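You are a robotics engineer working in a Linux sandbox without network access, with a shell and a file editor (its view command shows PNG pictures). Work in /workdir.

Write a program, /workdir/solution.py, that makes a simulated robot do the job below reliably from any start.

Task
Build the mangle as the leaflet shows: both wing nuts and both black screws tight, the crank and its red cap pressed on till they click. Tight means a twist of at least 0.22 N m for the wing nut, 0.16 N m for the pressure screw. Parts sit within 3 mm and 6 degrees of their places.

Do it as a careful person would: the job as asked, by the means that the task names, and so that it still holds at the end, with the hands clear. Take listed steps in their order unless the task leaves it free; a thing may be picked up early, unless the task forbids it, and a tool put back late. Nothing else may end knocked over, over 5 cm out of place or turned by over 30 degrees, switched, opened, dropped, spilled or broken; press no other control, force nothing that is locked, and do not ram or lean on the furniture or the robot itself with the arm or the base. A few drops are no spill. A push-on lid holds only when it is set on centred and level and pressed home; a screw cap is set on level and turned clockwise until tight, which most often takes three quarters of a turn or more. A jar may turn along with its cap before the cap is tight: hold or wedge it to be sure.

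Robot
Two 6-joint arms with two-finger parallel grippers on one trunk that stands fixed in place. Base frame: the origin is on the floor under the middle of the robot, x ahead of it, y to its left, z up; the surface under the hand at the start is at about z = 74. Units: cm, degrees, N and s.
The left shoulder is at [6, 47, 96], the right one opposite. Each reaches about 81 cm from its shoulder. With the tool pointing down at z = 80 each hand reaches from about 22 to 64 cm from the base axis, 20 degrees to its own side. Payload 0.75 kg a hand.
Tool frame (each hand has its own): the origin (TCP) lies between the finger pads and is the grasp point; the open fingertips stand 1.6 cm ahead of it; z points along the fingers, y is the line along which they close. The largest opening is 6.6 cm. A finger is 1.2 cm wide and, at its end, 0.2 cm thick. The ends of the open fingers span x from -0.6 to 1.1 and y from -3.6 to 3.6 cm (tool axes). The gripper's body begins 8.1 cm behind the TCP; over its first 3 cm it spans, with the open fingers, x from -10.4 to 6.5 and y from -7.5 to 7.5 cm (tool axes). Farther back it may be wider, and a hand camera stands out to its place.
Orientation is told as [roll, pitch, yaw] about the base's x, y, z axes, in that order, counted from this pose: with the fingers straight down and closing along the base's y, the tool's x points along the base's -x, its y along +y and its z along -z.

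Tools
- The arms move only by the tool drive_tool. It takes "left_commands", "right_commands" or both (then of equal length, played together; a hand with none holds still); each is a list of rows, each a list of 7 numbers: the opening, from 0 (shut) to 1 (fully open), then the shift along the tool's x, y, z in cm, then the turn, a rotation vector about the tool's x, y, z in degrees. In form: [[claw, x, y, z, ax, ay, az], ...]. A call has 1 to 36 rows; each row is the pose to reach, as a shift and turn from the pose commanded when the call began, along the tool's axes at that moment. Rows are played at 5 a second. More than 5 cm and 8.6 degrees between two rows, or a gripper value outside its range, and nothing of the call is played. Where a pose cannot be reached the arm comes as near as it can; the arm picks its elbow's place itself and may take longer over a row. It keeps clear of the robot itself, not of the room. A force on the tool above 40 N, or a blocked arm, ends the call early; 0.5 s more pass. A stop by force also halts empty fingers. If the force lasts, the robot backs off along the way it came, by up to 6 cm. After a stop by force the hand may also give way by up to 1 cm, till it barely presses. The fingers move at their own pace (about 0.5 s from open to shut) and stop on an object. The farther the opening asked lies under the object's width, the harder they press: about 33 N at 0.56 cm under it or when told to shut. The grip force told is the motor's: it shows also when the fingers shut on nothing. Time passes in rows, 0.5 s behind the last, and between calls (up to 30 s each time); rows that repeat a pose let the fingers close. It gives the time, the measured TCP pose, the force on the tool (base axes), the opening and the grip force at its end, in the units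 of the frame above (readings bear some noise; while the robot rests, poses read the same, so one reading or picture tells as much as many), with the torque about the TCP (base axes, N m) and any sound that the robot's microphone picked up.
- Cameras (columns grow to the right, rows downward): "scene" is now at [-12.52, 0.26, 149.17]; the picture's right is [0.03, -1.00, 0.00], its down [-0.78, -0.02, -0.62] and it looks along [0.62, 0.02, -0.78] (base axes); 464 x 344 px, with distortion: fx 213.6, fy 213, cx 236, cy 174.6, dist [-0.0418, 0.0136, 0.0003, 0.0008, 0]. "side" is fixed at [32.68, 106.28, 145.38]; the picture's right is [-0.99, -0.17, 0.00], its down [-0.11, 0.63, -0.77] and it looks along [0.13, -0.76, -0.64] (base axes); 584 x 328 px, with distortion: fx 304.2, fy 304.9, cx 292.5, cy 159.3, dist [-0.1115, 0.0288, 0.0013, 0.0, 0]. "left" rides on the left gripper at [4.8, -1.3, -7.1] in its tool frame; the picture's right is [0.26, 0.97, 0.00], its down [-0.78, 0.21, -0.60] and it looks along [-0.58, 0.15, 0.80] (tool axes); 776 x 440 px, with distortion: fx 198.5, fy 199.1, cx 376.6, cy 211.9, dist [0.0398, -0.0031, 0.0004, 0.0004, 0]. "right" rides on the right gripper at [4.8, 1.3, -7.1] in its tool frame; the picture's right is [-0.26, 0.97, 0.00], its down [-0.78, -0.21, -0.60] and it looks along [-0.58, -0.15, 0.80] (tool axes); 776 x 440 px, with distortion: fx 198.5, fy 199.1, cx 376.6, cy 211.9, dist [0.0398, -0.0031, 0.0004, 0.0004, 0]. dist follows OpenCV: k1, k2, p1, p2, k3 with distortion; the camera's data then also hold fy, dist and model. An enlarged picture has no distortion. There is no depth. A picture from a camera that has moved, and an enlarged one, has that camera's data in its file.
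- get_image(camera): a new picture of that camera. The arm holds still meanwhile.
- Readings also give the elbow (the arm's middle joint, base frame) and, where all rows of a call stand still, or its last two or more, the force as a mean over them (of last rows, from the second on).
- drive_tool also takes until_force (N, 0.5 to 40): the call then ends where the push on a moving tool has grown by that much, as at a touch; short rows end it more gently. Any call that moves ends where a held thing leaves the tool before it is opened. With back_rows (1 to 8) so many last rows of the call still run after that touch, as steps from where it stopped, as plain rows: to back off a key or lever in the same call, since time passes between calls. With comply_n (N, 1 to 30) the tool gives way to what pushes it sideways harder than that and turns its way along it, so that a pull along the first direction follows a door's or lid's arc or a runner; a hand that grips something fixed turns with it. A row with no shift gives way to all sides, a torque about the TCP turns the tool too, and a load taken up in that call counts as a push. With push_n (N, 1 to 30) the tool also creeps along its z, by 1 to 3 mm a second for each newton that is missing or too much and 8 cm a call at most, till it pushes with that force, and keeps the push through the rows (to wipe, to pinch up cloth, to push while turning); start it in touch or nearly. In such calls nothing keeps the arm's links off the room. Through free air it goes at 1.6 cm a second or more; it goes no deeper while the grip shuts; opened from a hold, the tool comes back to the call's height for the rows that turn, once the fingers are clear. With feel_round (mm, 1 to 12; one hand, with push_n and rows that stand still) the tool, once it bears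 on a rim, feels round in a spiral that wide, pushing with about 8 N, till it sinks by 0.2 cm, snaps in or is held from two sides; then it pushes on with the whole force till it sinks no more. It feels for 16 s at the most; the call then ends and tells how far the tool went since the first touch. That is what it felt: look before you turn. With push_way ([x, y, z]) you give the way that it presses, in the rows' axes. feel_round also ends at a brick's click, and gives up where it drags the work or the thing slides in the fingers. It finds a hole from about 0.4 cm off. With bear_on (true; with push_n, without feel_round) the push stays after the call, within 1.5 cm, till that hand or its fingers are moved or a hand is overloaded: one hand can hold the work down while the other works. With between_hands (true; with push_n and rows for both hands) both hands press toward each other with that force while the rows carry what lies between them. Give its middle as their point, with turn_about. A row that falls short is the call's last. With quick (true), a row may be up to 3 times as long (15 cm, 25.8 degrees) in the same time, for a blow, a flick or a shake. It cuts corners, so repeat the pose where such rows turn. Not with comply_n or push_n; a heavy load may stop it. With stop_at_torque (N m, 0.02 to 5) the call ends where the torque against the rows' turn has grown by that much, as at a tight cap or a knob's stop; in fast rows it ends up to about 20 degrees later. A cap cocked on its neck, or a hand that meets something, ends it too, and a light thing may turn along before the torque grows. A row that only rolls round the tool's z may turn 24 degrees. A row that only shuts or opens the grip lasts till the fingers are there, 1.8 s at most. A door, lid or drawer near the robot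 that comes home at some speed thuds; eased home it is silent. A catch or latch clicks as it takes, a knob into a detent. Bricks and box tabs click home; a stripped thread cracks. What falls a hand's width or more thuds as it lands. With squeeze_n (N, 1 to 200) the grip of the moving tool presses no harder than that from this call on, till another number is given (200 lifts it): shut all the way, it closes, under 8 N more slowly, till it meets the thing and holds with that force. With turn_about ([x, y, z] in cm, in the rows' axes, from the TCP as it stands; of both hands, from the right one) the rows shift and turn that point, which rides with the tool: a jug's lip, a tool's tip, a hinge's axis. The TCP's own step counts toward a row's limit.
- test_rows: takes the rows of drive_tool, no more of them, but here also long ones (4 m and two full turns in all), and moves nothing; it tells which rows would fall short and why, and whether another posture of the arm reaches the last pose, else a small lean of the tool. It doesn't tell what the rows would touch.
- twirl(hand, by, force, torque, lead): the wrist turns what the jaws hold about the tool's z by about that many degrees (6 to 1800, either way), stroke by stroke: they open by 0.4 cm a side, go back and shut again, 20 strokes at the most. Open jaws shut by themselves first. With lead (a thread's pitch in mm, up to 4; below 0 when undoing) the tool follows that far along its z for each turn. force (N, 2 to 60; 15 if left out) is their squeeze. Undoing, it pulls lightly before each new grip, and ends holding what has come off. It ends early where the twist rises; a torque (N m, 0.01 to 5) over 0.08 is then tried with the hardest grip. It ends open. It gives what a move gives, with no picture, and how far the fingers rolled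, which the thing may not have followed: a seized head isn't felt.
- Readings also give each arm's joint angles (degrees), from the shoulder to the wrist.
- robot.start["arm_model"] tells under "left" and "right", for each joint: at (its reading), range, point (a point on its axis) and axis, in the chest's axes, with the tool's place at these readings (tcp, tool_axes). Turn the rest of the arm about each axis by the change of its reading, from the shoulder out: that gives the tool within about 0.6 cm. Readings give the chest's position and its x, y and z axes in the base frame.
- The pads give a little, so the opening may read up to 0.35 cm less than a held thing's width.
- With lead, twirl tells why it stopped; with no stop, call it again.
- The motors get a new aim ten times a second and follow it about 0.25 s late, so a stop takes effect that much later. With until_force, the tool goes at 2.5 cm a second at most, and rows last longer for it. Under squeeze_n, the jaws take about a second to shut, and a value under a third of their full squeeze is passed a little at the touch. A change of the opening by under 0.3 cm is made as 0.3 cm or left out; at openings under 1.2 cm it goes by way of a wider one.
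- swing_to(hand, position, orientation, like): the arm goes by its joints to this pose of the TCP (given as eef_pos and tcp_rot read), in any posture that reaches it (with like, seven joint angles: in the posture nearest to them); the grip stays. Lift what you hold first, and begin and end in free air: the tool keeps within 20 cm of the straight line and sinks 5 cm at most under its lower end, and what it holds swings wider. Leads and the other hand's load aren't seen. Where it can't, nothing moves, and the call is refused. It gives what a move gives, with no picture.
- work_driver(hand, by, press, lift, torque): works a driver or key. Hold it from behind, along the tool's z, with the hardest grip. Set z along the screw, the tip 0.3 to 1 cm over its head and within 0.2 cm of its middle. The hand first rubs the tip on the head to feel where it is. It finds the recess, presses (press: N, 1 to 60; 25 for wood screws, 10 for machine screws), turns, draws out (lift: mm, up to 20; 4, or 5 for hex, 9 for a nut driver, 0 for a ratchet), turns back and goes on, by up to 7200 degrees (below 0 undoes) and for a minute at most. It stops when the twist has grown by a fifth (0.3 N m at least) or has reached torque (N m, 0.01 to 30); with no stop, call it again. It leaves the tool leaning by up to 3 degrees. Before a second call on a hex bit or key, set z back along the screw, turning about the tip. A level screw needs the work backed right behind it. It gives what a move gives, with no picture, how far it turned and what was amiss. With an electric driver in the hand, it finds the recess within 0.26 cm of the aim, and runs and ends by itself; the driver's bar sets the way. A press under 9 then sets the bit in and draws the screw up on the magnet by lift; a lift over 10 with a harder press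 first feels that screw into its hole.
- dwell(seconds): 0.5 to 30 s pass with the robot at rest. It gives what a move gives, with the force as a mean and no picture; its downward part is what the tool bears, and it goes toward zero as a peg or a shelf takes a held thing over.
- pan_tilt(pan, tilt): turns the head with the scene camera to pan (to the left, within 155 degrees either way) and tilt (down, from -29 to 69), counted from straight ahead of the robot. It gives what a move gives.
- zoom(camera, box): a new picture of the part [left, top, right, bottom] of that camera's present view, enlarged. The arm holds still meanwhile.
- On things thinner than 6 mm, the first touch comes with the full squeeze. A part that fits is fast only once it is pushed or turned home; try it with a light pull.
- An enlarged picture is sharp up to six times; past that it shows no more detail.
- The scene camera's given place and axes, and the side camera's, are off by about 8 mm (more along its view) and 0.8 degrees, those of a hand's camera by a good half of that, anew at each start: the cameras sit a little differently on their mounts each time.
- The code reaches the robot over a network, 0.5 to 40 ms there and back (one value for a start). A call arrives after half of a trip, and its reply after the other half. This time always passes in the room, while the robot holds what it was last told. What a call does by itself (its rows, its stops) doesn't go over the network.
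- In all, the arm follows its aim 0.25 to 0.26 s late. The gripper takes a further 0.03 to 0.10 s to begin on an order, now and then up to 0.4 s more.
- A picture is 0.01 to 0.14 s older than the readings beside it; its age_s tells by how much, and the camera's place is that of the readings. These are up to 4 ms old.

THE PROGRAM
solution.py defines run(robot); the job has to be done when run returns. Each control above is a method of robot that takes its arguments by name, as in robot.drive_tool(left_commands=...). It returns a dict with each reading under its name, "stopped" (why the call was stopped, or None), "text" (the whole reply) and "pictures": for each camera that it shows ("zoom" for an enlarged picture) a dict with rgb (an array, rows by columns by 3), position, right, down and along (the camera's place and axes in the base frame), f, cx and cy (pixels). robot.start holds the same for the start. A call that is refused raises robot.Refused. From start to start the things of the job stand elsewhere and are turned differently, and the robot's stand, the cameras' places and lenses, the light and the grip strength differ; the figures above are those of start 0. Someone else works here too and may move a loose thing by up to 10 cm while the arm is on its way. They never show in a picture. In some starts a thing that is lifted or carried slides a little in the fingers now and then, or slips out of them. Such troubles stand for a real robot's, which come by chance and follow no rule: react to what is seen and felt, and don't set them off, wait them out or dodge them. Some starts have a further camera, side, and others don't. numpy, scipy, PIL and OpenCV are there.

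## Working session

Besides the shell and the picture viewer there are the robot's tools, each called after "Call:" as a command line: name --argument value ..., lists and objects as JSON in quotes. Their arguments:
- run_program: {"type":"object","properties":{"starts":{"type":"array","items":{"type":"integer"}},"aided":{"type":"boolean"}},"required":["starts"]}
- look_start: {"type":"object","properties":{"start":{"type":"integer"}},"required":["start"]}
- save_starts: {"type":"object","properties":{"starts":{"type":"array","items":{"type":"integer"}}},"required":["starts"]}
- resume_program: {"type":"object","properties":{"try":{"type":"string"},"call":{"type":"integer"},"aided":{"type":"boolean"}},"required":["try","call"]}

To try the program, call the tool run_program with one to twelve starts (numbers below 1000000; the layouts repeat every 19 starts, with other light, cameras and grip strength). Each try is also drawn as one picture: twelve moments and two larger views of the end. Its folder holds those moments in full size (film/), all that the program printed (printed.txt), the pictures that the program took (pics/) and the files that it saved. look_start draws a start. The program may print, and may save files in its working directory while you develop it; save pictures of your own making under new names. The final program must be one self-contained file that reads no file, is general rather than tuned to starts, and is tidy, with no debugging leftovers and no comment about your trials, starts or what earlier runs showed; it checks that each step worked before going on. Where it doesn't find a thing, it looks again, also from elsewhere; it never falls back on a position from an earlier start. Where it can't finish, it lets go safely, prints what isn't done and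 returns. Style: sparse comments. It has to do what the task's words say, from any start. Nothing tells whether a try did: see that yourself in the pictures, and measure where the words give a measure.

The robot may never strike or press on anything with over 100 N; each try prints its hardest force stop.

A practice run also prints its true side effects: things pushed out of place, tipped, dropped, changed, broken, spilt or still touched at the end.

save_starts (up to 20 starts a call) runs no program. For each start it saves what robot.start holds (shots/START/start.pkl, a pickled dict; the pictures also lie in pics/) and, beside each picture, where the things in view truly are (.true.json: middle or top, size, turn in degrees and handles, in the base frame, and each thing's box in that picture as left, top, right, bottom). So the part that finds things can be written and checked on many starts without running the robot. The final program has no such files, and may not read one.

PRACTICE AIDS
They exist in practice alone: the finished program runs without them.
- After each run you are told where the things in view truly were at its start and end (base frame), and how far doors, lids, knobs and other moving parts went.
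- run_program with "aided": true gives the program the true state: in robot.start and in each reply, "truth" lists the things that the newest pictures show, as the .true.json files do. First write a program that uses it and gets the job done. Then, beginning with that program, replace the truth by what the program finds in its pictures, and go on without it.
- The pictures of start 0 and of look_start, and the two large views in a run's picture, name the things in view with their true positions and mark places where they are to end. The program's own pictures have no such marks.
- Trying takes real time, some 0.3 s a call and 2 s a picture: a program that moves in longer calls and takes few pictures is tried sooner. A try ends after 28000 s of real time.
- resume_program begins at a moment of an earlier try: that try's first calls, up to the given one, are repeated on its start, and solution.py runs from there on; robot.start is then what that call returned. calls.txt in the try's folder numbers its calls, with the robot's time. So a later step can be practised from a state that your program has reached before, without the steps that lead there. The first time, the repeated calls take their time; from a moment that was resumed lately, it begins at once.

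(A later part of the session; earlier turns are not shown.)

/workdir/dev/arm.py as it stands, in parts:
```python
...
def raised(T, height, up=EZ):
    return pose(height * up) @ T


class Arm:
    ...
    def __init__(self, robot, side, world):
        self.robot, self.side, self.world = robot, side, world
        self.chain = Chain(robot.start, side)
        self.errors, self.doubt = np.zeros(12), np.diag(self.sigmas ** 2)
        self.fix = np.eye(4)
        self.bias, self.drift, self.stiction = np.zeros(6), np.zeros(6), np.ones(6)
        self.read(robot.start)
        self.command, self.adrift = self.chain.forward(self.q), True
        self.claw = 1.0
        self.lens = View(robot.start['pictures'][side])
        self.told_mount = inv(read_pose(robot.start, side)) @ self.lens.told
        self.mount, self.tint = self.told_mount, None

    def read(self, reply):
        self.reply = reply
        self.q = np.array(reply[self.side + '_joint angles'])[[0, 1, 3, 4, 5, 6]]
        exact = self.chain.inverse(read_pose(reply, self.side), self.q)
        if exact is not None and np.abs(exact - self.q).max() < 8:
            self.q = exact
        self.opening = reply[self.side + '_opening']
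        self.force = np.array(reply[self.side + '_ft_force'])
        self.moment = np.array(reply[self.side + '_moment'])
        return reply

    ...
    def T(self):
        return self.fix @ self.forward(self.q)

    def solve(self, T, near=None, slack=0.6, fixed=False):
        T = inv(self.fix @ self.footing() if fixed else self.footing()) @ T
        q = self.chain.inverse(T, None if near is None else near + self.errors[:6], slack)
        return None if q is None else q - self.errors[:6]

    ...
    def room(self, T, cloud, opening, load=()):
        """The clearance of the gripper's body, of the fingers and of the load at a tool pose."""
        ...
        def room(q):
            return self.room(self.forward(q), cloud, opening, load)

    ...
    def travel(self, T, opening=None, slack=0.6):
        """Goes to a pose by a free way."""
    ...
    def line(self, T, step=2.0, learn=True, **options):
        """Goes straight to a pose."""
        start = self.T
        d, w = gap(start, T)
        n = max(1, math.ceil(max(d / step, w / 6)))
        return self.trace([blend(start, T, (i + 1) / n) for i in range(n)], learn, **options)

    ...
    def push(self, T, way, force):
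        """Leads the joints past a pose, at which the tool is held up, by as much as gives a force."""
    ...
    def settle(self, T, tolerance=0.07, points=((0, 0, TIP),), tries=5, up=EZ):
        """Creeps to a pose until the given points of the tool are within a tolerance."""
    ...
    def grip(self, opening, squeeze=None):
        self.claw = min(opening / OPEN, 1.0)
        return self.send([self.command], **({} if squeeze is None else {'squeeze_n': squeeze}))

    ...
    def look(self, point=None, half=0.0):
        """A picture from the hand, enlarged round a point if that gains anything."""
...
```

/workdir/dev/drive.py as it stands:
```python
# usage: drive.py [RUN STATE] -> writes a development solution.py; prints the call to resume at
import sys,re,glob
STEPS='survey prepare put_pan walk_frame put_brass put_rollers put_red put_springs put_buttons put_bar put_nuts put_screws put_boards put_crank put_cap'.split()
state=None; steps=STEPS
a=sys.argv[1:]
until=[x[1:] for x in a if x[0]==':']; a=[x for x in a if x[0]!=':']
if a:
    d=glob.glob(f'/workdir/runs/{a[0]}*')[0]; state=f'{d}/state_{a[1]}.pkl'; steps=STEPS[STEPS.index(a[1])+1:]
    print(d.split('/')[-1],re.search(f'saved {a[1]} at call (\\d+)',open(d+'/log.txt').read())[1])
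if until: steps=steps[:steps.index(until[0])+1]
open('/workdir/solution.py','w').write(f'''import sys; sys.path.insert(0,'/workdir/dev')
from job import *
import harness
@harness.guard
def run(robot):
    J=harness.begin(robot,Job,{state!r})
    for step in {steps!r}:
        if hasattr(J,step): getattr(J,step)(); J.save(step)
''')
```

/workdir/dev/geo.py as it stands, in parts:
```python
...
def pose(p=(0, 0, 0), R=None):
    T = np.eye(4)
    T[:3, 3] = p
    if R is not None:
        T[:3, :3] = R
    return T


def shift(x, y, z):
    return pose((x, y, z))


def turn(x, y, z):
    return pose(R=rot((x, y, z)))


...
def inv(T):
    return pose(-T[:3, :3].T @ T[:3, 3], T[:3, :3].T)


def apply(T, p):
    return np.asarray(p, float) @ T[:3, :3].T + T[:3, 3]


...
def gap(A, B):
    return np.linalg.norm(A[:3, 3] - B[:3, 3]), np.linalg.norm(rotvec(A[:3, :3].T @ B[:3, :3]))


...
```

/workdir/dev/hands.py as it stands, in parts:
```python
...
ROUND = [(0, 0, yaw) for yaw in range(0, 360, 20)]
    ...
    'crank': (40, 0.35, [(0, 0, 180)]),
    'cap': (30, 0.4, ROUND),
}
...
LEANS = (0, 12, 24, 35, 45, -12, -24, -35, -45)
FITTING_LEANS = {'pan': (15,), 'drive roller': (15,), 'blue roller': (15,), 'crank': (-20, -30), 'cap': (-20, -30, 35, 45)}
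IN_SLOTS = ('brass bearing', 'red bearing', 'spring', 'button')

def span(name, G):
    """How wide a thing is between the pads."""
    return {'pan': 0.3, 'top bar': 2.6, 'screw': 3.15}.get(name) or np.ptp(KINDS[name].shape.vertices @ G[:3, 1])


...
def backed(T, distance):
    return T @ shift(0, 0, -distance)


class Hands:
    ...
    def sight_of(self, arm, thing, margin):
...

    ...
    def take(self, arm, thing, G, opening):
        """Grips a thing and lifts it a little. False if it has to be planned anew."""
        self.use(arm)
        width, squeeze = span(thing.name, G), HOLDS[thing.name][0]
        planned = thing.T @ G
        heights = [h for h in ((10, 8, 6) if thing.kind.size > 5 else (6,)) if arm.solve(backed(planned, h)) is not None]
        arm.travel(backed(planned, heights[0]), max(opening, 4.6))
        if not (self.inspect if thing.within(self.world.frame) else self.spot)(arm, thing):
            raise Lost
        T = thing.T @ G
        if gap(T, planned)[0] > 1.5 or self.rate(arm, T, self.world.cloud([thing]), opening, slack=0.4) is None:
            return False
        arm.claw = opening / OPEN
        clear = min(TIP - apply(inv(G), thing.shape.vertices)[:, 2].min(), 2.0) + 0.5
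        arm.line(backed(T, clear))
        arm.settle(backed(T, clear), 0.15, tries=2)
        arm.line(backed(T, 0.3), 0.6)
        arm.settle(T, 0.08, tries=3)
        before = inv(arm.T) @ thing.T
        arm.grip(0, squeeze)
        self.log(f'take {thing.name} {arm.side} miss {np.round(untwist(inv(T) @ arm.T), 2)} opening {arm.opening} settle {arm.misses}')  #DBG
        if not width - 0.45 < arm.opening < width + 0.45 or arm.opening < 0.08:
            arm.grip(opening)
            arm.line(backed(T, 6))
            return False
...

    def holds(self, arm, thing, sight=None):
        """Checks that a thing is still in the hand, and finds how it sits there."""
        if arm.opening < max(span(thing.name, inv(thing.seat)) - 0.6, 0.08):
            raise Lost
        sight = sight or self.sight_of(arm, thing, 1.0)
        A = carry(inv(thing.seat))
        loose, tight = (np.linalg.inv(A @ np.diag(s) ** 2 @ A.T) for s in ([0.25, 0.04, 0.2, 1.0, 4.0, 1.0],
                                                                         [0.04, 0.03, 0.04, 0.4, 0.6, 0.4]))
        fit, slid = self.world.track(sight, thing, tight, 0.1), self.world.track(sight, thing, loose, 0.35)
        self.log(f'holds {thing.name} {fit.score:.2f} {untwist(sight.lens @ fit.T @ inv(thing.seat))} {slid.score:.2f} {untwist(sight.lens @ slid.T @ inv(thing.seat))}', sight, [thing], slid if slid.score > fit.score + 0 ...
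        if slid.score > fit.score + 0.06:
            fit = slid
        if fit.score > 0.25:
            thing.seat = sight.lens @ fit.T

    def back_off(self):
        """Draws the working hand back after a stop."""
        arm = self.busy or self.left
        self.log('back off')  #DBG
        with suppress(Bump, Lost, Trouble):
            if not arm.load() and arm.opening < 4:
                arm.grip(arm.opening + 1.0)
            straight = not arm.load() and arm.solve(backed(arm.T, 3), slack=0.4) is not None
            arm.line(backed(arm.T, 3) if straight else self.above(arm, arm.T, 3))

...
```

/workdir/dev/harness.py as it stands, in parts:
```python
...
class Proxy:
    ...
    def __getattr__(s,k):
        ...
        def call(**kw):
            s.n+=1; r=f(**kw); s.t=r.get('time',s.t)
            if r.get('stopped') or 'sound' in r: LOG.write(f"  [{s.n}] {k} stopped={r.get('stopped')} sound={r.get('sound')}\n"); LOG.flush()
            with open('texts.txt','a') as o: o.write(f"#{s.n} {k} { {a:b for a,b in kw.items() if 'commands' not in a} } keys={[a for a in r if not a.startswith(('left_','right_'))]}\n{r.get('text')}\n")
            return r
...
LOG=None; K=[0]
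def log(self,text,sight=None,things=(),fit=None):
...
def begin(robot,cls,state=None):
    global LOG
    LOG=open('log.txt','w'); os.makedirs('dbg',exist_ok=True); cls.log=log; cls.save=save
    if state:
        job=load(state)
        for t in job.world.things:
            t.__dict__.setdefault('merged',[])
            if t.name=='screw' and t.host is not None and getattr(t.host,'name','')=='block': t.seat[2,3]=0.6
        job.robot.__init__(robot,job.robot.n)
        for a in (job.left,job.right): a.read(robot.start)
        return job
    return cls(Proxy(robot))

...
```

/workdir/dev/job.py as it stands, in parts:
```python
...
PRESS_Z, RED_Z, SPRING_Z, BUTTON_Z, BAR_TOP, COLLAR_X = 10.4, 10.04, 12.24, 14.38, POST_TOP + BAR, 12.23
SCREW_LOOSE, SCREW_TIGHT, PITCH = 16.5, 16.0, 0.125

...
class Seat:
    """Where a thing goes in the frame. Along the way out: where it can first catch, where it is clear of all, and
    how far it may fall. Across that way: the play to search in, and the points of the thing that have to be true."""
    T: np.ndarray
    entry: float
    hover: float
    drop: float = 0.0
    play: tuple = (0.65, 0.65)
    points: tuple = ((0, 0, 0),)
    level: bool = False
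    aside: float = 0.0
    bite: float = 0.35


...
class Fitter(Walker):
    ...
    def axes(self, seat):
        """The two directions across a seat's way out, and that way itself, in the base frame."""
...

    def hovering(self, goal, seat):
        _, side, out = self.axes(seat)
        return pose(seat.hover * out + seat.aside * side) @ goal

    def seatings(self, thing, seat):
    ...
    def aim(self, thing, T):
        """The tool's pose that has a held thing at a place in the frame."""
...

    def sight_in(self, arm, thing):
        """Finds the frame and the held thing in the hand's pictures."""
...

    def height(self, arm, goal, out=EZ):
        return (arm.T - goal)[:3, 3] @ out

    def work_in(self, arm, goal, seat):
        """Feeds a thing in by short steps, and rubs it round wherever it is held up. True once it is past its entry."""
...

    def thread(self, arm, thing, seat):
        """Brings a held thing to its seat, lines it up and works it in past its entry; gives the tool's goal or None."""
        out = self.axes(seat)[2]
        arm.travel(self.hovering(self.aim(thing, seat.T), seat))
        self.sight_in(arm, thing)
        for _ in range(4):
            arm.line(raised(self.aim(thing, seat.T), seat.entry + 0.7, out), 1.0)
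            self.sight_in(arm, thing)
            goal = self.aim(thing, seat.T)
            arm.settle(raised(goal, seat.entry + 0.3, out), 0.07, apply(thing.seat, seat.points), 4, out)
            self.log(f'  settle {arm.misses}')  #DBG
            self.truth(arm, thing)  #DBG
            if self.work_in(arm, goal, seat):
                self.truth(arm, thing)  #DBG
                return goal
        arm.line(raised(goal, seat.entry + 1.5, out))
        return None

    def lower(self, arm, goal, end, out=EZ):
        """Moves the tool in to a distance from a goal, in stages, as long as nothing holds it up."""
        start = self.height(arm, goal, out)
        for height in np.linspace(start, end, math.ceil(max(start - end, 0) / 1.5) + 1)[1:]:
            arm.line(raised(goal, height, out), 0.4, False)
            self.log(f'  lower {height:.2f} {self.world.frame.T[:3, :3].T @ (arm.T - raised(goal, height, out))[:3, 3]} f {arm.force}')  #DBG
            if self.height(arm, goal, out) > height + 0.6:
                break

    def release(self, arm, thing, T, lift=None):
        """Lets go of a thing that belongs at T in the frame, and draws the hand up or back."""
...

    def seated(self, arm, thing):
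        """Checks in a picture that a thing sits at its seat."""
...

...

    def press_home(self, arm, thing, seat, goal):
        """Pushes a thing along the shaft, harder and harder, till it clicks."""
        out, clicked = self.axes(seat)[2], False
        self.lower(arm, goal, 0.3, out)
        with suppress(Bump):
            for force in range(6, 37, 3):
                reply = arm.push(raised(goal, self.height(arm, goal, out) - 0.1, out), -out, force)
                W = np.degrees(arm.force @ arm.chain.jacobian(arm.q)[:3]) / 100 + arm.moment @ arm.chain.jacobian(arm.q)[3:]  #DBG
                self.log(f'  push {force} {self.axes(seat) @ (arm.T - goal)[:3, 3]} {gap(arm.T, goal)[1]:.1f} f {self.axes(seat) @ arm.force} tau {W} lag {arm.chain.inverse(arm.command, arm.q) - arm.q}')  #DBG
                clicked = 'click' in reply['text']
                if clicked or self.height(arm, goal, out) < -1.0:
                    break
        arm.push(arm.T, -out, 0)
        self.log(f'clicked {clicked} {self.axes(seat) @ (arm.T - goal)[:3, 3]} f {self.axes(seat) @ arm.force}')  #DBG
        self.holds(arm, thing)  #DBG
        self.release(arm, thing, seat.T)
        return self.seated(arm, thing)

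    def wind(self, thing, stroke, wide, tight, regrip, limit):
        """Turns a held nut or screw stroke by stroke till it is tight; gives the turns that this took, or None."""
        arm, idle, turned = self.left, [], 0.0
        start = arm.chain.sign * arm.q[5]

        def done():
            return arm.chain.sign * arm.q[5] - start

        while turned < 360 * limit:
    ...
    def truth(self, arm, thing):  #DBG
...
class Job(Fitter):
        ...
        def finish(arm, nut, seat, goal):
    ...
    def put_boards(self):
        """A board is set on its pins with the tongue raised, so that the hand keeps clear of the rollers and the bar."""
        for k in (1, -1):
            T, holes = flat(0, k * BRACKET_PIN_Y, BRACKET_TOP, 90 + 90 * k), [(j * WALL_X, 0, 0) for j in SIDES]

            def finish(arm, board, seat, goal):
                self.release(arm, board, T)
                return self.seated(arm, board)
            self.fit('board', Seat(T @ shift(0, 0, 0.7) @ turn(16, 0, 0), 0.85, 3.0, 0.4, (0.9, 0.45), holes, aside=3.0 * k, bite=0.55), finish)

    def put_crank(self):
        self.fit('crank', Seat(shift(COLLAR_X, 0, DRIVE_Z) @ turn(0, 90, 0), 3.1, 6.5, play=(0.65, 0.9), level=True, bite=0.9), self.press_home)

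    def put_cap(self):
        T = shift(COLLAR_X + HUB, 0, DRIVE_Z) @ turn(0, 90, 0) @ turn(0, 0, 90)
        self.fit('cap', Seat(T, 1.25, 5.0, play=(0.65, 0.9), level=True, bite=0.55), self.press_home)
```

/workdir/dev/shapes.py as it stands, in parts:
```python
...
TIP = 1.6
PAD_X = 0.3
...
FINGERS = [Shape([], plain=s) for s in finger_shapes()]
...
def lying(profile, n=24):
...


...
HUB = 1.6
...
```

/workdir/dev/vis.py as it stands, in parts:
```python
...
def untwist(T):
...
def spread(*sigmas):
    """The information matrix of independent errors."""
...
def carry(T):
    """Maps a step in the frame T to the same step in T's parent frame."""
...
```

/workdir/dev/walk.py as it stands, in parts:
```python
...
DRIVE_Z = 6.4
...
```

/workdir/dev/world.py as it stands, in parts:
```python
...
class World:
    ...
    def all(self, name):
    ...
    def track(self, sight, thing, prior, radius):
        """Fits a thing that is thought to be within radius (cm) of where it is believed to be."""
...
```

```bash
cd /workdir/dev; cat walk.py shapes.py
```

```text
from hands import *

# ---------------------------------------------------------------- bringing the frame within reach

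FRICTION_RADIUS = 14.3
FOOT = np.array([(x, k * 7.7) for x in np.linspace(-12.2, 12.2, 15) for k in (1, -1)]
                + [(k * 12.2, y) for y in np.linspace(-6, 6, 8) for k in (1, -1)])
HORNS = np.array([(-WALL_X, -7.0), (WALL_X, -7.0)])
LEFT_WRISTS = np.array([(k * WALL_X, 0, 45.9) for k in (1, -1)] + [(k * WALL_X, k * STUD_Y, 43.6) for k in (1, -1)]
                       + [(0, 12.0, 30.4)])
RIGHT_WRISTS = np.array([(33.0, 0, 13.4), (39.0, 0, 13.4)])
DRIVE_Z = 6.4


def state_of(T):
    return np.array([T[0, 3], T[1, 3], yaw_of(T)])


def stand(state):
    return flat(state[0], state[1], TABLE, state[2])


def placed(states, points):
    """Points of the frame in the base frame, for many states (x, y, yaw) of it."""
    a = np.radians(states[..., 2:])
    x, y = points[..., 0], points[..., 1]
    return np.stack([states[..., :1] + np.cos(a) * x - np.sin(a) * y, states[..., 1:2] + np.sin(a) * x + np.cos(a) * y], -1)


def towed(states, horns, pulls, steps=6):
    """The states that the frame passes while one of its points is drawn along a line."""
    path, d = [states], pulls / steps
    for _ in range(steps):
        r = placed(path[-1], horns[:, None])[:, 0] - path[-1][:, :2]
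        t = np.c_[-r[:, 1], r[:, 0]]
        spin = (t * d).sum(1, keepdims=True) / (FRICTION_RADIUS ** 2 + (r * r).sum(1, keepdims=True))
        path.append(path[-1] + np.c_[d - spin * t, np.degrees(spin)])
    return np.stack(path[1:], 1)


def reserve(arm, states, wrists):
    """How much reach an arm has left at the worst of some places for its wrist."""
    across = np.linalg.norm(placed(states, wrists) - arm.chain.base[:2], axis=-1)
    return arm.chain.upper + arm.chain.fore - np.hypot(across, TABLE + wrists[:, 2] - arm.chain.base[2]).max(-1)


def shaft_grasp(x, lean=20):
    """The tool's pose, in the frame's axes, with its pads round the drive shaft."""
    return upright(x, 0, DRIVE_Z, 180, 90 - lean) @ shift(-PAD_X, 0, -1.0)


class Walker(Hands):
    def reach_left(self, states):
        return np.minimum(reserve(self.left, states, LEFT_WRISTS), reserve(self.right, states, RIGHT_WRISTS))

    def elbow_room(self, skip=()):
        """A function that gives the frame's clearance in each of its states."""
        cloud = self.world.cloud(self.world.parts_of(self.world.frame) + list(skip))
        low, high = self.free_map(cloud[cloud[:, 2] < TABLE + 1.7]), self.free_map(cloud)
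        return lambda states: np.minimum(low(placed(states, FOOT)).min(-1), high(placed(states, FOOT * (0.92, 0.83))).min(-1))

    def small_things(self):
        return [t for t in self.world.things if t.mark and t.name in HOLDS and t.kind.size < 6]

    def corridor(self, goal):
        """Points on the stretch of table that the frame sweeps on its way."""
        here = state_of(self.world.frame.T)
        inner = np.mgrid[-12.2:12.3:1.22, -7.7:7.8:1.1].reshape(2, -1).T
        points = placed(here + np.linspace(0, 1, 8)[:, None] * (goal - here), inner).reshape(-1, 2)
        return np.c_[points, np.full(len(points), TABLE)]

    def hindrances(self, state, margin=0.0):
        """The small things to be moved before the frame goes here; None if the job could not be done here."""
        frame, F = self.world.frame, stand(state)
        qs = [self.right.solve(F @ shaft_grasp(x)) for x in (13, 19)]
        if any(q is None or abs(q[4]) < 15 for q in qs):
            return None
        kept, swept = frame.mark, cKDTree(self.corridor(state)[:, :2])
        frame.lay(shift(0, margin, 0) @ F)
        rollers = all(self.options(self.left, t, grasps(t.name), first=True)
                      for t in self.world.things if t.mark and 'roller' in t.name)
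        frame.lay(F)
        near = [(swept.query(apply(t.T, t.kind.cloud)[:, :2])[0].min(), t) for t in self.small_things() if rollers]
        found = [t for d, t in near if d < 1.0 or d < 9 and not self.can_shift(t)]
        frame.mark = kept
        return found if rollers and all(self.can_shift(t) for t in found) else None

    def choose_stand(self):
        here, small = state_of(self.world.frame.T), self.small_things()
        states = np.mgrid[28:60:1.0, here[1] - 16:here[1] + 17:1.0, -135:-64:5].reshape(3, -1).T
        states = np.vstack([here, states[self.reach_left(states) > 0.8]])
        reach, room = self.reach_left(states), self.elbow_room(small)(states)
        walls = placed(states, np.array([(WALL_X, y) for y in (-4, 0, 4)]))
        crowd = sum(np.linalg.norm(walls - t.T[:2, 3], axis=2).min(1) < 8.5 for t in small)
        effort = np.linalg.norm((states - here) * (0.6, 1, 0.2), axis=1)
        value = 1.2 * np.minimum(reach, 3) + 0.8 * np.minimum(room, 2.5) - 0.1 * effort - 0.25 * crowd - (effort > 0)
        value[(room < 1.0) | (reach < 0.8)] = -np.inf
        for _ in range(80):
            state = states[value.argmax()]
            if np.isinf(value.max()):
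                break
            found = self.hindrances(state, 0.0 if (state == here).all() else 1.0)
            if found is not None:
                return state, found
            value[np.abs((states - state) * (1, 1, 0.2)).sum(1) < 1.5] = -np.inf
        raise Trouble('no place for the frame within reach')

    def plan_tows(self, goal):
        """First pulls of the best ways to a goal: the bracket to take and the frame's poses on the way."""
        here = state_of(self.world.frame.T)
        clearance = self.elbow_room()
        need = min(clearance(here), clearance(goal), 1.3) - 0.1
        moves = np.array([(k, length * math.cos(a), length * math.sin(a)) for k in (0, 1)
                          for length in (1.5, 3, 5, 7.5, 10, 13) for a in np.arange(24) * np.pi / 12])
        states, firsts, spent, ends = here[None], np.array([-1]), np.zeros(1), {}
        for depth in range(6):
            i, j = (a.ravel() for a in np.mgrid[:len(states), :len(moves)])
            horns = HORNS[moves[j, 0].astype(int)]
            paths = towed(states[i], horns, moves[j, 1:])
            off = np.linalg.norm((paths[:, -1] - goal) * (1, 1, 0.25), axis=1)
            cost = spent[i] + 0.9 + 0.03 * np.linalg.norm(moves[j, 1:], axis=1)
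            k = np.argsort(off + cost)[:6000]
            wrists = placed(paths[k], (horns[k] - (0, 17))[:, None, None])[:, :, 0] - self.left.chain.base[:2]
            room = clearance(paths[k]).min(1)
            keep = (room >= need) & (np.linalg.norm(wrists, axis=2).max(1) < 59)
            k, room = k[keep], room[keep]
            if not len(k):
                break
            cost[k] += 0.5 * np.maximum(2.5 - room, 0)
            first = np.where(firsts[i] < 0, j, firsts[i])
            for n in k[:600]:
                ends[first[n]] = min(ends.get(first[n], 1e9), 2 * off[n] + cost[n])
            k = k[np.sort(np.unique(np.round(paths[k, -1] * (0.8, 0.8, 0.3)), axis=0, return_index=True)[1])][:120]
            states, firsts, spent = paths[k, -1], first[k], cost[k]
        for j in sorted(ends, key=ends.get):
            horn = HORNS[int(moves[j, 0])]
            yield horn, [stand(s) for s in towed(here[None], horn[None], moves[j, None, 1:])[0]]

    def horn_grasp(self, horn, path):
        frame, arm = self.world.frame, self.left
        cloud = self.world.cloud(self.world.parts_of(frame))
        own = apply(frame.T, frame.kind.cloud)
        best = (-1e9, None)
        for yaw, lean in [(90, lean) for lean in (45, 55, 65)] + [(-90, -lean) for lean in (35, 45, 55, 65)]:
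            G = upright(*horn, 6.4, yaw, lean) @ shift(-PAD_X, 0, -0.4)
            values = [self.rate(arm, frame.T @ G, np.vstack([cloud, own]), 3.6)]
            values += [self.rate(arm, F @ G, cloud, 3.6) for F in (path[len(path) // 2], path[-1])]
            lead = pose(3 * unit(((path[-1] - frame.T) @ G)[:3, 3])) @ path[-1] @ G
            values.append(None if arm.room(lead, DECK, 0)[0] < 0 or arm.spare(lead) < 0.3 else 99)
            if None not in values and min(values) + abs(lean) / 20 > best[0]:
                best = (min(values) + abs(lean) / 20, G)
        return best[1]

    def tow(self, G, path):
        """Draws the frame over the table by one of its brackets, taking some of its weight."""
        frame, arm = self.world.frame, self.left
        self.use(arm)
        planned = frame.T
        arm.travel(backed(frame.T @ G, 6), 3.6)
        self.locate(arm)
        if gap(planned, frame.T)[0] > 1.5:
            return
        path = [frame.T @ inv(planned) @ F for F in path]
        arm.line(frame.T @ G)
        arm.settle(frame.T @ G, 0.15, tries=2)
        arm.grip(0, 60)
        self.log(f'tow grip {arm.opening} to {state_of(path[-1])}')  #DBG
        if 0.9 < arm.opening < 1.8:
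            end = raised(path[-1] @ G, 0.4)
            with suppress(Bump):
                arm.trace([raised(F @ G, 0.9) for F in [frame.T] + path], False)
                for _ in range(3):
                    short = (end - arm.T)[:3, 3]
                    self.log(f'towed {short} f {arm.force} {arm.opening}')  #DBG
                    if np.linalg.norm(short) < 0.6 or np.linalg.norm(arm.force) > 28:
                        break
                    arm.send([pose(short * s * min(1.1, 2.0 / np.linalg.norm(short))) @ arm.command for s in (0.5, 1)])
            arm.relax()
            arm.line(raised(arm.T, (frame.T @ G - arm.T)[2, 3]), learn=False)
            self.log(f'relaxed {(end - arm.T)[:3, 3]} f {arm.force} {arm.opening}')  #DBG
            reached = min([frame.T] + path, key=lambda F: gap(F @ G, arm.T)[0])
            frame.lay(pose((arm.T - reached @ G)[:3, 3] * (1, 1, 0)) @ reached)
        arm.grip(3.6)
        arm.line(backed(arm.T, 6))
        guess = frame.T  #DBG
        horn = shift(*G[:3, 3])
        self.locate(arm, [frame.T @ horn @ turn(0, 0, a) @ inv(horn) for a in (-12, -8, -4, 4, 8, 12)])
        self.log(f'frame {state_of(frame.T)} off the guess {untwist(inv(guess) @ frame.T)[[0, 1, 5]]}')  #DBG

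    def park(self, thing, goal):
        """Moves a thing to the left, out of the way of the frame and of the hands that will work on it."""
        around = apply(stand(goal), np.mgrid[-19:26:1.0, -17:14:1.0, :1].reshape(3, -1).T)
        avoid = np.vstack([self.corridor(goal), around])
        self.shift_thing(thing, lambda: self.free_places(thing, avoid, 0.06),
                         lambda place: self.options(self.left, thing, grasps(thing.name), place, True))

    def walk_frame(self):
        """Walks the frame, bracket by bracket, to where the hands can work on all of it."""
        frame, goal = self.world.frame, None
        for count in range(16):
            here = state_of(frame.T)
            if count % 4 == 0:
                goal, hindrances = self.choose_stand()
                for thing in hindrances:
                    self.park(thing, goal)
            enough = min(2.0, self.reach_left(goal) - 0.6) if count < 8 else 0.6
            self.log(f'walk {here} reach {self.reach_left(here):.1f} goal {goal} {self.reach_left(goal):.1f}')  #DBG
            if self.reach_left(here) > max(enough, 0.6) and self.hindrances(here) == []:
                return
            tows = ((self.horn_grasp(horn, path), path) for horn, path in self.plan_tows(goal))
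            G, path = next((tow for tow in tows if tow[0] is not None), (None, None))
            if G is None:
                break
            try:
                self.tow(G, path)
            except Bump:
                self.back_off()
            except Lost:
                self.recover(frame)
        raise Trouble('the frame could not be brought within reach')
from vis import *

# ---------------------------------------------------------------- the hand and the parts (cm)

TABLE = 74.0
TIP = 1.6
PAD_X = 0.3


def finger_shapes():
    wedge = np.array([(0.874, 0, TIP), (-0.146, 0, TIP), (1.746, 0.427, -3), (-1.744, 0.427, -3),
                      (0.874, 0.065, TIP), (-0.146, 0.065, TIP), (1.773, 2.129, -3), (-1.744, 2.129, -3)])
    root = np.array([(x, y, z) for x, z in ((1.75, -3), (-1.75, -3), (1.9, -4), (1.9, -9), (-1.9, -9), (-2.3, -5.3))
                     for y in (0.5, 2.13 if z == -3 else 2.6)])
    hump = np.array([(1.92 + 0.9 * math.cos(a), y, -5.15 + 0.9 * math.sin(a)) for a in np.arange(10) * np.pi / 5
                     for y in (0.6, 2.6)])
    return [[s * (1, k, 1) for s in (wedge, root, hump)] for k in (1, -1)]


FINGERS = [Shape([], plain=s) for s in finger_shapes()]


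BODY = Shape([], plain=[
    np.vstack([box(-1.9, 1.9, -7.7, 7.7, -10.1, -7.7), box(-2.5, 2.2, -7.7, 7.7, -10.1, -9.5), box(-3.4, 3, -2, 2, -10.1, -9.5)]),
    box(-3.5, 2.6, -2.6, 2.6, -14, -9.5), box(-3.5, 3.5, -3.5, 3.5, -23, -14),
    slab(-2.2, 2.2, [(-10.4, -9.6), (-11.45, -12.1), (-8.1, -13.8), (-3.3, -13.8), (-3.3, -10.2)])[:, [1, 0, 2]],
    slab(-2.1, 2.1, [(1.9, -8.4), (5.7, -7.3), (6.65, -8.5), (5.15, -9.7), (1.9, -9.4)])[:, [1, 0, 2]]])


def fingers(T, opening):
    return [(f, T @ shift(0, k * opening / 2, 0)) for f, k in zip(FINGERS, (1, -1))]


def find_mount(view, told, opening):
    """The tool's true pose in the hand camera's frame, from the outline of the fingertips."""
    solids = [s[0] + (0, k * opening / 2, 0) for s, k in zip(finger_shapes(), (1, -1))]
    tips = Shape(solids, step=0.12, only=lambda p: p[:, 2] > -2.6)
    prior = spread(0.4, 0.4, 0.5, 0.3, 0.3, 0.3)
    fits = [refine(view, tips, T, prior, reaches=(20, 10, 5, 3), anchor=told)
            for _, T in slide(view, tips, told, 0.11 * view.f[0], keep=3)]
    return max(fits, key=lambda f: f.score)


WALL_X, STUD_Y, POST_TOP, STUD_TOP = 10.5, 3.1, 16.6, 19.6
FLOOR, SLOT_FOOT, BRACKET_TOP, BRACKET_PIN_Y, BAR = 1.6, 4.6, 7.2, 6.8, 1.15


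def frame_shape(topped=False):
    half = [slab(9.8, 11.2, [(0.82, SLOT_FOOT), (4.6, SLOT_FOOT), (4.6, 12.6), (1.5, 12.6), (0.82, 11.83)]),
            box(9.8, 11.2, 1.5, 4.6, 12.6, POST_TOP - 0.1),
            slab(9.8, 11.2, [(4.6, SLOT_FOOT), (8.6, 6.63), (8.6, BRACKET_TOP), (4.6, BRACKET_TOP)]),
            lathe([(BRACKET_TOP, 0.3), (8.6, 0.3), (8.75, 0.16)], WALL_X, BRACKET_PIN_Y, 12)]
    wall = mirrored(half, 1) + [slab(9.8, 11.2, [(-6.35, FLOOR), (6.35, FLOOR), (4.6, SLOT_FOOT), (-4.6, SLOT_FOOT)]),
                                box(8.62, 8.92, -5.16, 5.16, FLOOR, 2.15)]
    solids = mirrored(wall, 0) + mirrored([box(-8.92, 8.92, 5.16, 5.46, FLOOR, 2.15)], 1)
    solids.append(np.vstack([box(-12.17, 12.17, -7.41, 7.41, 0.48, 1.48), box(-12.05, 12.05, -7.3, 7.3, 0.36, FLOOR)]))
    for k in (1, -1):
        solids.append(lathe([(POST_TOP - 0.1, 0.38), (19.48, 0.38), (19.63, 0.24)], k * WALL_X, k * STUD_Y, 12))
        solids.append(lathe([(POST_TOP - 0.1, 0.37), (17.5, 0.37), (17.65, 0.23)], k * WALL_X, -k * STUD_Y, 12))
    more, holes = ([s + (0, 0, POST_TOP) for s in part] if topped else [] for part in bar_parts())
    return Shape(solids + more, holes, step=0.25, only=lambda p: p[:, 2] > 0.9,
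                 colours=['green'] * (len(solids) - 4) + ['steel'] * 4 + ['green'] * len(more))


def cheeks():
    """A bearing: two notched flanges and the web between them."""
    r, zc = 0.66, 1.82
    arc = [(r * math.cos(a), zc - r * math.sin(a)) for a in np.radians([0, 30, 60, 90])]
    half = [slab(0.79, 1.18, [(0.98, 2.2), (1.9, 2.2), (1.9, 0), (r, 0), (r, 1.86)])]
    half += [slab(0.79, 1.18, [a, b, (b[0], 0), (a[0], 0)]) for a, b in zip(arc, arc[1:])]
    return mirrored(mirrored(half, 1), 0) + [box(-0.79, 0.79, -0.745, 0.745, 0.01, 1.08)]


def lying(profile, n=24):
    return lathe(profile, n=n)[:, [2, 0, 1]]


def roller_shape(colour, end):
    body = lying([(-8.5, 1.9), (-8.4, 2.0), (8.4, 2.0), (8.5, 1.9)])
    steel = [lying([(-12.4, 0.6), (end, 0.6)], 16)]
    if end > 13:
        steel += [lying([(a, r), (b, r)], 16) for a, b, r in ((-9.0, -8.5, 1.0), (8.5, 9.0, 1.0), (11.85, 12.45, 0.9))]
    return Shape([body] + steel, step=0.15, colours=[colour] + ['steel'] * len(steel))


def pan_shape():
    def rim(x, y, r, z):
        return np.array([(sx * (x - r) + r * math.cos(a), sy * (y - r) + r * math.sin(a), z)
                         for k, (sx, sy) in enumerate(((1, 1), (-1, 1), (-1, -1), (1, -1)))
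                         for a in (k + np.arange(4) / 3) * np.pi / 2])
    return Shape([np.vstack([rim(8.45, 4.95, 0.45, 0), rim(8.48, 4.98, 0.45, 1.98)])], [rim(8.23, 4.73, 0.25, 1.981)],
                 step=0.2, colours='white')


def bar_parts():
    rib = np.array([(k * x, y, z) for k in (1, -1) for y in (0.5, -0.5)
                    for x, z in ((7.8, BAR), (7.8, 1.6), (5.5, 2.22), (2.5, 2.5), (0.1, 2.58))])
    holes = [ring(k * WALL_X, j * STUD_Y, BAR + 0.001, 0.44, 12) for k in (1, -1) for j in (-1, 0, 1)]
    return mirrored([box(9.2, 11.8, -4.6, 4.6, 0, BAR)], 0) + [box(-9.2, 9.2, -1.3, 1.3, 0, BAR), rib], holes


def board_shape():
    tongue = slab(-8.52, 8.52, [(1.97, 0), (3.98, 0), (3.98, 0.58), (2.9, 0.97), (1.97, 0.97)])
    return Shape([box(-11.8, 11.8, -1.79, 1.98, 0, 0.97), tongue],
                 [ring(k * WALL_X, 0, 0.971, 0.37, 12) for k in (1, -1)], step=0.15, colours='wood')


def nut_shape():
    wing = np.array([(x, y, z) for y in (-0.17, 0.17)
                     for x, z in ((0.7, 0.23), (1.61, 0.79), (1.7, 1.95), (1.22, 1.95), (0.61, 1.17))])
    return Shape([lathe([(0, 0.81), (1.17, 0.81)])] + mirrored([wing], 0), [ring(0, 0, 1.171, 0.44)],
                 step=0.08, colours='steel')


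KNOB_Z, KNOB_TOP = 4.9, 6.02


def screw_shape():
    lobe = np.array([(k * (x - d), j * y, z) for z, d in ((KNOB_Z, 0), (KNOB_TOP - 0.12, 0), (KNOB_TOP, 0.12))
                     for x, y in ((1.58, 0.12), (1.45, 0.36), (1.12, 0.65)) for k in (1, -1) for j in (1, -1)])
    return Shape([apply(turn(0, 0, 60 * k), lobe) for k in range(3)] + [lathe([(0, 0.38), (KNOB_Z, 0.38)], n=12)],
                 step=0.1, colours=['black'] * 3 + ['steel'])


HUB = 1.6


def crank_shape():
    grip = lathe([(0.95, 0.68), (3.0, 1.03), (6.25, 1.03), (6.8, 0.6)], 4.76, 0, 24)
    return Shape([lathe([(0, 1.2), (HUB, 1.2)], n=24), box(0, 5.3, -0.78, 0.78, 0, 0.95), grip],
                 [ring(0, 0, HUB + 0.001, 0.64)], step=0.1, colours=['green', 'green', 'wood'])


def resting_poses(shape, centre, period):
    """The ways in which a thing comes to rest on the table, other than upright."""
    planes, found = ConvexHull(shape.vertices).equations, []
    heights = -planes @ np.r_[centre, 1]
    for plane, height in sorted(zip(planes, heights), key=lambda p: p[1]):
        n = plane[:3]
        azimuth = wrap(math.degrees(math.atan2(n[1], n[0])) - 10, period) + 10 if period and abs(n[2]) < 0.999 else 0
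        R = rot((0, angle(n, -EZ), 0)) @ rot((0, 0, -azimuth))
        stable = (planes @ np.r_[centre + height * n, 1]).max() < 1e-6 and height < heights.min() + 1.2
        alike = np.ptp(np.sort(shape.vertices @ R[2]) - np.sort(shape.vertices[:, 2])) < 0.03
        if stable and not alike and all(angle(R[2], T[2, :3]) > 17 for T in [np.eye(4)] + found):
            found.append(pose((0, 0, TABLE - plane[3]), R))
    return found


class Kind:
    """A sort of thing: its shape, the colour to look for, the turn after which it repeats, its heights at rest."""

    def __init__(self, shape, colour, period, count=1, heights=(0.0,), tumbles=True):
        self.shape, self.colour, self.period, self.count = shape, colour, period, count
        self.low, self.high = shape.vertices.min(0), shape.vertices.max(0)
        self.size = np.linalg.norm((self.high - self.low)[:2]) / 2
        grid = np.stack(np.meshgrid(*[np.linspace(a + 0.05, b - 0.05, math.ceil((b - a) / 1.1) + 1)
                                      for a, b in zip(self.low, self.high)]), -1).reshape(-1, 3)
        points = np.vstack([shape.vertices, shape.points, grid[shape.contains(grid)]])
        self.cloud = points[np.unique(np.round(points / 0.6), axis=0, return_index=True)[1]]
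        self.rests = [shift(0, 0, TABLE + height) for height in heights]
        if tumbles:
            hulls = [ConvexHull(solid) for solid in shape.solids]
            centre = np.average([h.points[h.vertices].mean(0) for h in hulls], 0, [h.volume for h in hulls])
            self.rests += resting_poses(shape, centre, period)


SCREW_X, SCREW_REST = 3.05, 0.6
KINDS = {
    'frame': Kind(frame_shape(), 'green', 180, tumbles=False),
    'top bar': Kind(Shape(*bar_parts(), step=0.15, colours='green'), 'green', 180),
    'blue roller': Kind(roller_shape('blue', 12.4), 'blue', 180, 1, (2.8, 2.0), False),
    'drive roller': Kind(roller_shape('cream', 15.3), 'cream', 360, 1, (2.8, 2.0), False),
    'rack': Kind(Shape(mirrored([box(4.6, 6.4, -6.3, 6.3, 0, 1.8)], 0) + [box(-4.6, 4.6, -0.6, 0.6, 0, 0.7)],
                       colours='wood'), 'wood', 180, tumbles=False),
    'board': Kind(board_shape(), 'wood', 360, 2),
    'pan': Kind(pan_shape(), 'white', 180),
    'block': Kind(Shape([box(-5, 5, -2, 2, 0, 3)], step=0.15, colours='wood'), 'wood', 180, tumbles=False),
    'screw': Kind(screw_shape(), 'black', 60, 2, (SCREW_REST,)),
    'crank': Kind(crank_shape(), 'green', 360),
    'red bearing': Kind(Shape([s * (1, 1, -1) + (0, 0, 2.2) for s in cheeks()]
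                              + [lathe([(2.19, 0.6), (3.2, 0.6), (3.4, 0.4)])], step=0.1, colours='red'), 'red', 180, 2),
    'cap': Kind(Shape([lathe([(0, 1.07), (1.25, 1.07), (1.36, 0.9), (1.45, 0.5)], n=24)], step=0.08, colours='red',
                      creases=False), 'red', 0),
    'brass bearing': Kind(Shape(cheeks(), step=0.1, colours='brass'), 'brass', 180, 2),
    'button': Kind(Shape([lathe([(0.72, 1.1), (1.4, 1.1), (1.5, 1.0)], n=24), lathe([(0, 0.42), (0.2, 0.62), (0.72, 0.62)])],
                         [ring(0, 0, 1.501, 1.03)], step=0.08, colours='brass', creases=False), 'brass', 0, 2),
    'spring': Kind(Shape([lathe([(0, 0.85), (0.12, 0.97), (2.7, 0.97), (2.82, 0.85)], n=24)], step=0.08, colours='steel',
                         creases=False), 'steel', 0, 2),
    'wing nut': Kind(nut_shape(), 'steel', 180, 2),
}
TOPPED_FRAME = frame_shape(True)
```

```bash
cd /workdir/dev; python - <<'E'
import re
def sub(f,a,b,n=1):
    s=open(f).read(); assert s.count(a)>=1,(f,a); open(f,'w').write(s.replace(a,b) if n==0 else s.replace(a,b,n))
sub('shapes.py',"steel = [lying([(-12.4, 0.6), (end, 0.6)], 16)]","steel = [lying([(-12.4, 0.48), (-12.28, 0.6), (end - 0.12, 0.6), (end, 0.48)], 16)]")
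sub('arm.py',"""        self.read(robot.start)
        self.command,""","""        self.clicks = 0
        self.read(robot.start)
        self.command,""")
sub('arm.py',"""        self.opening = reply[self.side + '_opening']
""","""        self.opening = reply[self.side + '_opening']
        self.clicks += any(word in str(reply.get('heard')) for word in ('snap', 'click'))
""")
sub('harness.py',"for a in (job.left,job.right): a.read(robot.start)","for a in (job.left,job.right): a.__dict__.setdefault('clicks',0); a.read(robot.start)")
sub('harness.py',"""if r.get('stopped') or 'sound' in r: LOG.write(f"  [{s.n}] {k} stopped={r.get('stopped')} sound={r.get('sound')}\\n")""","""if r.get('stopped') and 'torque' not in r['stopped'] or 'heard' in r: LOG.write(f"  [{s.n}] {k} stopped={r.get('stopped')} heard={r.get('heard')}\\n")""")
sub('hands.py',"'cap': (-20, -30, 35, 45)}","'cap': (-20, -30)}")
sub('hands.py',"'cap': (30, 0.4, ROUND)","'cap': (40, 0.25, ROUND)")
sub('hands.py',"""        heights = [h for h in ((10, 8, 6) if thing.kind.size > 5 else (6,)) if arm.solve(backed(planned, h)) is not None]
        arm.travel(backed(planned, heights[0]), max(opening, 4.6))
""","""        views = [backed(planned, h) @ shift(x, 0, 0) for h, x in ((11, 6), (8, 7), (10, 0), (8, 0)) if thing.kind.size > 5]
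        cloud, wide = self.world.cloud(), max(opening, 4.6)
        arm.travel(next((P for P in views if arm.solve(P) is not None and arm.room(P, cloud, wide).min() > 1.5),
                        backed(planned, 6)), wide)
""")
sub('hands.py',"""        arm.line(backed(T, clear))
        arm.settle(backed(T, clear), 0.15, tries=2)
""","""        if views:
            arm.line(backed(T, 6))
        arm.line(backed(T, clear))
        arm.settle(backed(T, clear), 0.15, tries=2)
""")
s=open('hands.py').read()
a=s.index("    def holds(self"); b=s.index("    def back_off(self")
s=s[:a]+'''    def holds(self, arm, thing, sight=None):
        """Checks that a thing is still in the hand, and finds how it sits there."""
        if arm.opening < max(span(thing.name, inv(thing.seat)) - 0.6, 0.08):
            raise Lost
        sight, seat = sight or self.sight_of(arm, thing, 1.0), thing.seat
        A, along = carry(inv(seat)), 0.005 if thing.kind.size > 5 else 0.04
        loose, tight = (np.linalg.inv(A @ np.diag(s) ** 2 @ A.T) for s in ([0.25, 0.04, 0.2, 1.0, 4.0, 1.0],
                                                                         [along, 0.03, 0.04, 0.4, 0.6, 0.4]))
        fit, slid = self.world.track(sight, thing, tight, 0.1), [self.world.track(sight, thing, loose, 0.35)]
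        for tilt in (-45, -30, -15, 15, 30, 45) if max(fit.score, slid[0].score) < 0.33 else ():
            thing.seat = PADS @ turn(0, tilt, 0) @ inv(PADS) @ seat
            slid.append(self.world.track(sight, thing, loose, 0.5))
        slid, thing.seat = max(slid, key=lambda f: f.score * (f.count > 0.5 * fit.count)), seat
        self.log(f'holds {thing.name} {fit.score:.2f} {untwist(sight.lens @ fit.T @ inv(thing.seat))} {slid.score:.2f} {untwist(sight.lens @ slid.T @ inv(thing.seat))}', sight, [thing], slid if slid.score > fit.score + 0.06 else fit)  #DBG
        if slid.score > fit.score + 0.06:
            fit = slid
        if fit.score > 0.25:
            thing.seat = sight.lens @ fit.T

'''+s[b:]
s=s.replace("IN_SLOTS = (","PADS = shift(PAD_X, 0, TIP - 0.6)\nIN_SLOTS = (")
open('hands.py','w').write(s)

sub('job.py',"""    aside: float = 0.0
""","""    aside: tuple = None
""")
sub('job.py',"""how far it may fall. Across that way: the play to search in, and the points of the thing that have to be true.\"\"\"""",
"""how far it may fall. Across that way: the play to search in, and the points of the thing that have to be true.
    Where the thing would hide its seat, that is looked at from aside (toward the camera, and across).\"\"\"""")
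sub('job.py',"""        _, side, out = self.axes(seat)
        return pose(seat.hover * out + seat.aside * side) @ goal
""","""        (_, side, out), (ahead, across) = self.axes(seat), seat.aside or (0, 0)
        return pose(seat.hover * out + across * side) @ goal @ shift(ahead, 0, 0)
""")
s=open('job.py').read()
a=s.index("    def thread(self"); b=s.index("    def lower(self")
s=s[:a]+'''    def find_shaft(self, arm):
        """Where the end of the drive roller's shaft is across the frame."""
        frame, roller, end = self.world.frame, self.world.all('drive roller')[0], (15.0, 0, 0)
        sight = arm.look(apply(roller.T, end), 2.0)
        fit = self.world.track(sight, roller, spread(0.1, 0.15, 0.15, 0.02, 0.02, 0.02), 0.25)
        found = apply(inv(frame.T) @ arm.T @ sight.lens @ fit.T, end)
        self.log(f'shaft {fit.score:.2f} n {fit.count} {found}', sight, [roller], fit)  #DBG
        return found[1:] if fit.score > 0.3 else (0, DRIVE_Z)

    def thread(self, arm, thing, seat):
        """Brings a held thing to its seat, lines it up and works it in past its entry; gives the tool's goal or None."""
        out, grasped = self.axes(seat)[2], inv(thing.seat)
        arm.travel(self.hovering(self.aim(thing, seat.T), seat))
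        self.sight_in(arm, thing)
        if seat.level:
            seat.T[1:3, 3] = self.find_shaft(arm)
        for attempt in range(4):
            if (gap(inv(thing.seat), grasped) > np.array([0.6, 9])).any():
                return None
            if seat.aside and not attempt:
                arm.line(raised(self.aim(thing, seat.T), seat.entry + 1.7, out))
            arm.line(raised(self.aim(thing, seat.T), seat.entry + 0.7, out), 1.0)
            (self.holds if seat.aside else self.sight_in)(arm, thing)
            goal = self.aim(thing, seat.T)
            arm.settle(raised(goal, seat.entry + 0.3, out), 0.07, apply(thing.seat, seat.points), 4, out)
            self.log(f'  settle {arm.misses}')  #DBG
            self.truth(arm, thing)  #DBG
            if self.work_in(arm, goal, seat):
                self.truth(arm, thing)  #DBG
                return goal
        arm.line(raised(goal, seat.entry + 1.5, out))
        return None

'''+s[b:]
a=s.index("    def press_home(self"); b=s.index("    def wind(self")
s=s[:a]+'''    def press(self, arm, goal, out, most):
        """Pushes toward a goal, harder and harder, till it clicks."""
        with suppress(Bump):
            for force in range(6, most + 1, 3):
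                if arm.clicks or self.height(arm, goal, out) < -0.7:
                    break
                arm.push(raised(goal, self.height(arm, goal, out) - 0.1, out), -out, force)
                self.log(f'  push {force} {self.world.frame.T[:3, :3].T @ (arm.T - goal)[:3, 3]} {gap(arm.T, goal)[1]:.1f} f {self.world.frame.T[:3, :3].T @ arm.force}')  #DBG
        arm.push(arm.T, -out, 0)

    def press_home(self, arm, thing, seat, goal):
        """Presses a thing on the shaft; where the pads would slip first, the fingertips press on its face."""
        out, arm.clicks = self.axes(seat)[2], 0
        face, narrow = (HUB, 1.7) if thing.name == 'crank' else (thing.kind.high[2], 0.0)
        tips = raised(goal, face - apply(inv(thing.seat), FINGERS[0].vertices)[:, 2].min(), out)
        self.lower(arm, goal, 0.3, out)
        self.press(arm, goal, out, GRIPPED_PUSH)
        self.release(arm, thing, seat.T)
        for _ in range(2):
            if not arm.clicks:
                arm.grip(narrow)
                arm.line(raised(tips, 1.2, out))
                arm.settle(raised(tips, 0.8, out), 0.1, tries=3, up=out)
                self.lower(arm, tips, 0.1, out)
                self.press(arm, tips, out, 39)
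                arm.line(backed(arm.T, 3))
        return self.seated(arm, thing)

'''+s[b:]
s=s.replace("SCREW_LOOSE, SCREW_TIGHT, PITCH =","GRIPPED_PUSH = 6\nSCREW_LOOSE, SCREW_TIGHT, PITCH =")
s=s.replace("holes, aside=3.0 * k, bite=0.55), finish)","holes, aside=(7.0, 3.0 * k), bite=0.55), finish)").replace("turn(16, 0, 0), 0.85, 3.0, 0.4,","turn(16, 0, 0), 0.85, 4.0, 0.4,")
s=s.replace("3.1, 6.5, play=(0.65, 0.9), level=True, bite=0.9)","3.1, 6.5, play=(0.5, 0.6), level=True, aside=(0, 2.5), bite=0.9)")
s=s.replace("Seat(T, 1.25, 5.0, play=(0.65, 0.9), level=True, bite=0.55)","Seat(T, 1.45, 5.0, play=(0.5, 0.6), level=True, aside=(0, 2.5), bite=0.7)")
s=s.replace("""            def finish(arm, board, seat, goal):
                self.release(arm, board, T)
""","""            def finish(arm, board, seat, goal):
                self.holds(arm, board)  #DBG
                self.release(arm, board, T)
                arm.line(self.hovering(goal, replace(seat, hover=7.0)))
""")
open('job.py','w').write(s)
E
grep -n "def spread" -A4 *.py | head; python drive.py 042 put_screws
```

```text
vis.py:303:def spread(*sigmas):
vis.py-304-    """The information matrix of independent errors."""
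vis.py-305-    return np.diag(1.0 / np.array(sigmas, float) ** 2)
vis.py-306-
vis.py-307-
042_start0 818
```

Call:
resume_program --try "042_start0" --call 818 --aided true

```text
start 0: the program ran to its end; ended at 1321 s after 146 calls; force stops 0; side effects: none; picture: runs/047_start0/film.png
truly, at the start (base frame, cm): mangle frame middle [55.0, 18.3, 83.8], turned -76.0 degrees; drip pan middle [63.8, -14.0, 75.0], turned -63.0 degrees; drive roller middle [44.7, 38.4, 76.8], turned -92.0 degrees; pressure roller middle [43.5, 46.1, 76.8], turned -92.0 degrees; top bar middle [35.6, 16.8, 75.3], turned -96.0 degrees; brass bearing middle [32.2, 0.1, 75.1], turned -85.0 degrees; sliding bearing middle [40.4, 1.4, 75.7], turned -98.0 degrees; coil spring middle [39.9, -11.9, 75.4], turned -96.0 degrees; spring button middle [34.6, -12.5, 74.7], turned -92.0 degrees; feed board middle [62.6, 56.1, 74.5], turned 6.0 degrees; brass bearing middle [31.9, -5.5, 75.1], turned -104.0 degrees; sliding bearing middle [38.6, -5.5, 75.7], turned -114.0 degrees; coil spring middle [36.9, -17.0, 75.4], turned -90.0 degrees; spring button middle [44.0, -24.0, 74.7], turned -64.0 degrees; feed board middle [48.4, 67.7, 74.5], turned -2.0 degrees; wing nut middle [46.4, -0.5, 75.0], turned -2.0 degrees
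truly, at the end (base frame, cm): mangle frame middle [38.5, 20.8, 83.8], turned -90.0 degrees; drip pan middle [38.6, 20.7, 76.6], turned -90.0 degrees; drive roller middle [38.5, 19.6, 80.4], turned 180.0 degrees; pressure roller middle [38.6, 20.9, 84.3], turned 180.0 degrees; top bar middle [38.5, 20.8, 91.9], turned -90.0 degrees; brass bearing middle [38.6, 31.4, 79.7], turned -90.0 degrees; sliding bearing middle [38.7, 31.4, 85.6], turned -90.0 degrees; coil spring middle [38.6, 31.4, 87.5], turned 4.0 degrees; spring button middle [38.7, 31.4, 89.0], turned -31.0 degrees; feed board middle [32.8, 20.8, 81.7], turned -90.0 degrees; brass bearing middle [38.5, 10.4, 79.7], turned -90.0 degrees; sliding bearing middle [38.5, 10.4, 85.6], turned -90.0 degrees; coil spring middle [38.5, 10.4, 87.5], turned -34.0 degrees; spring button middle [38.5, 10.4, 89.0], turned 35.0 degrees; feed board middle [44.2, 20.8, 81.7], turned 90.0 degrees; wing nut middle [35.5, 31.3, 92.8], turned -130.0 degrees
real 247
```

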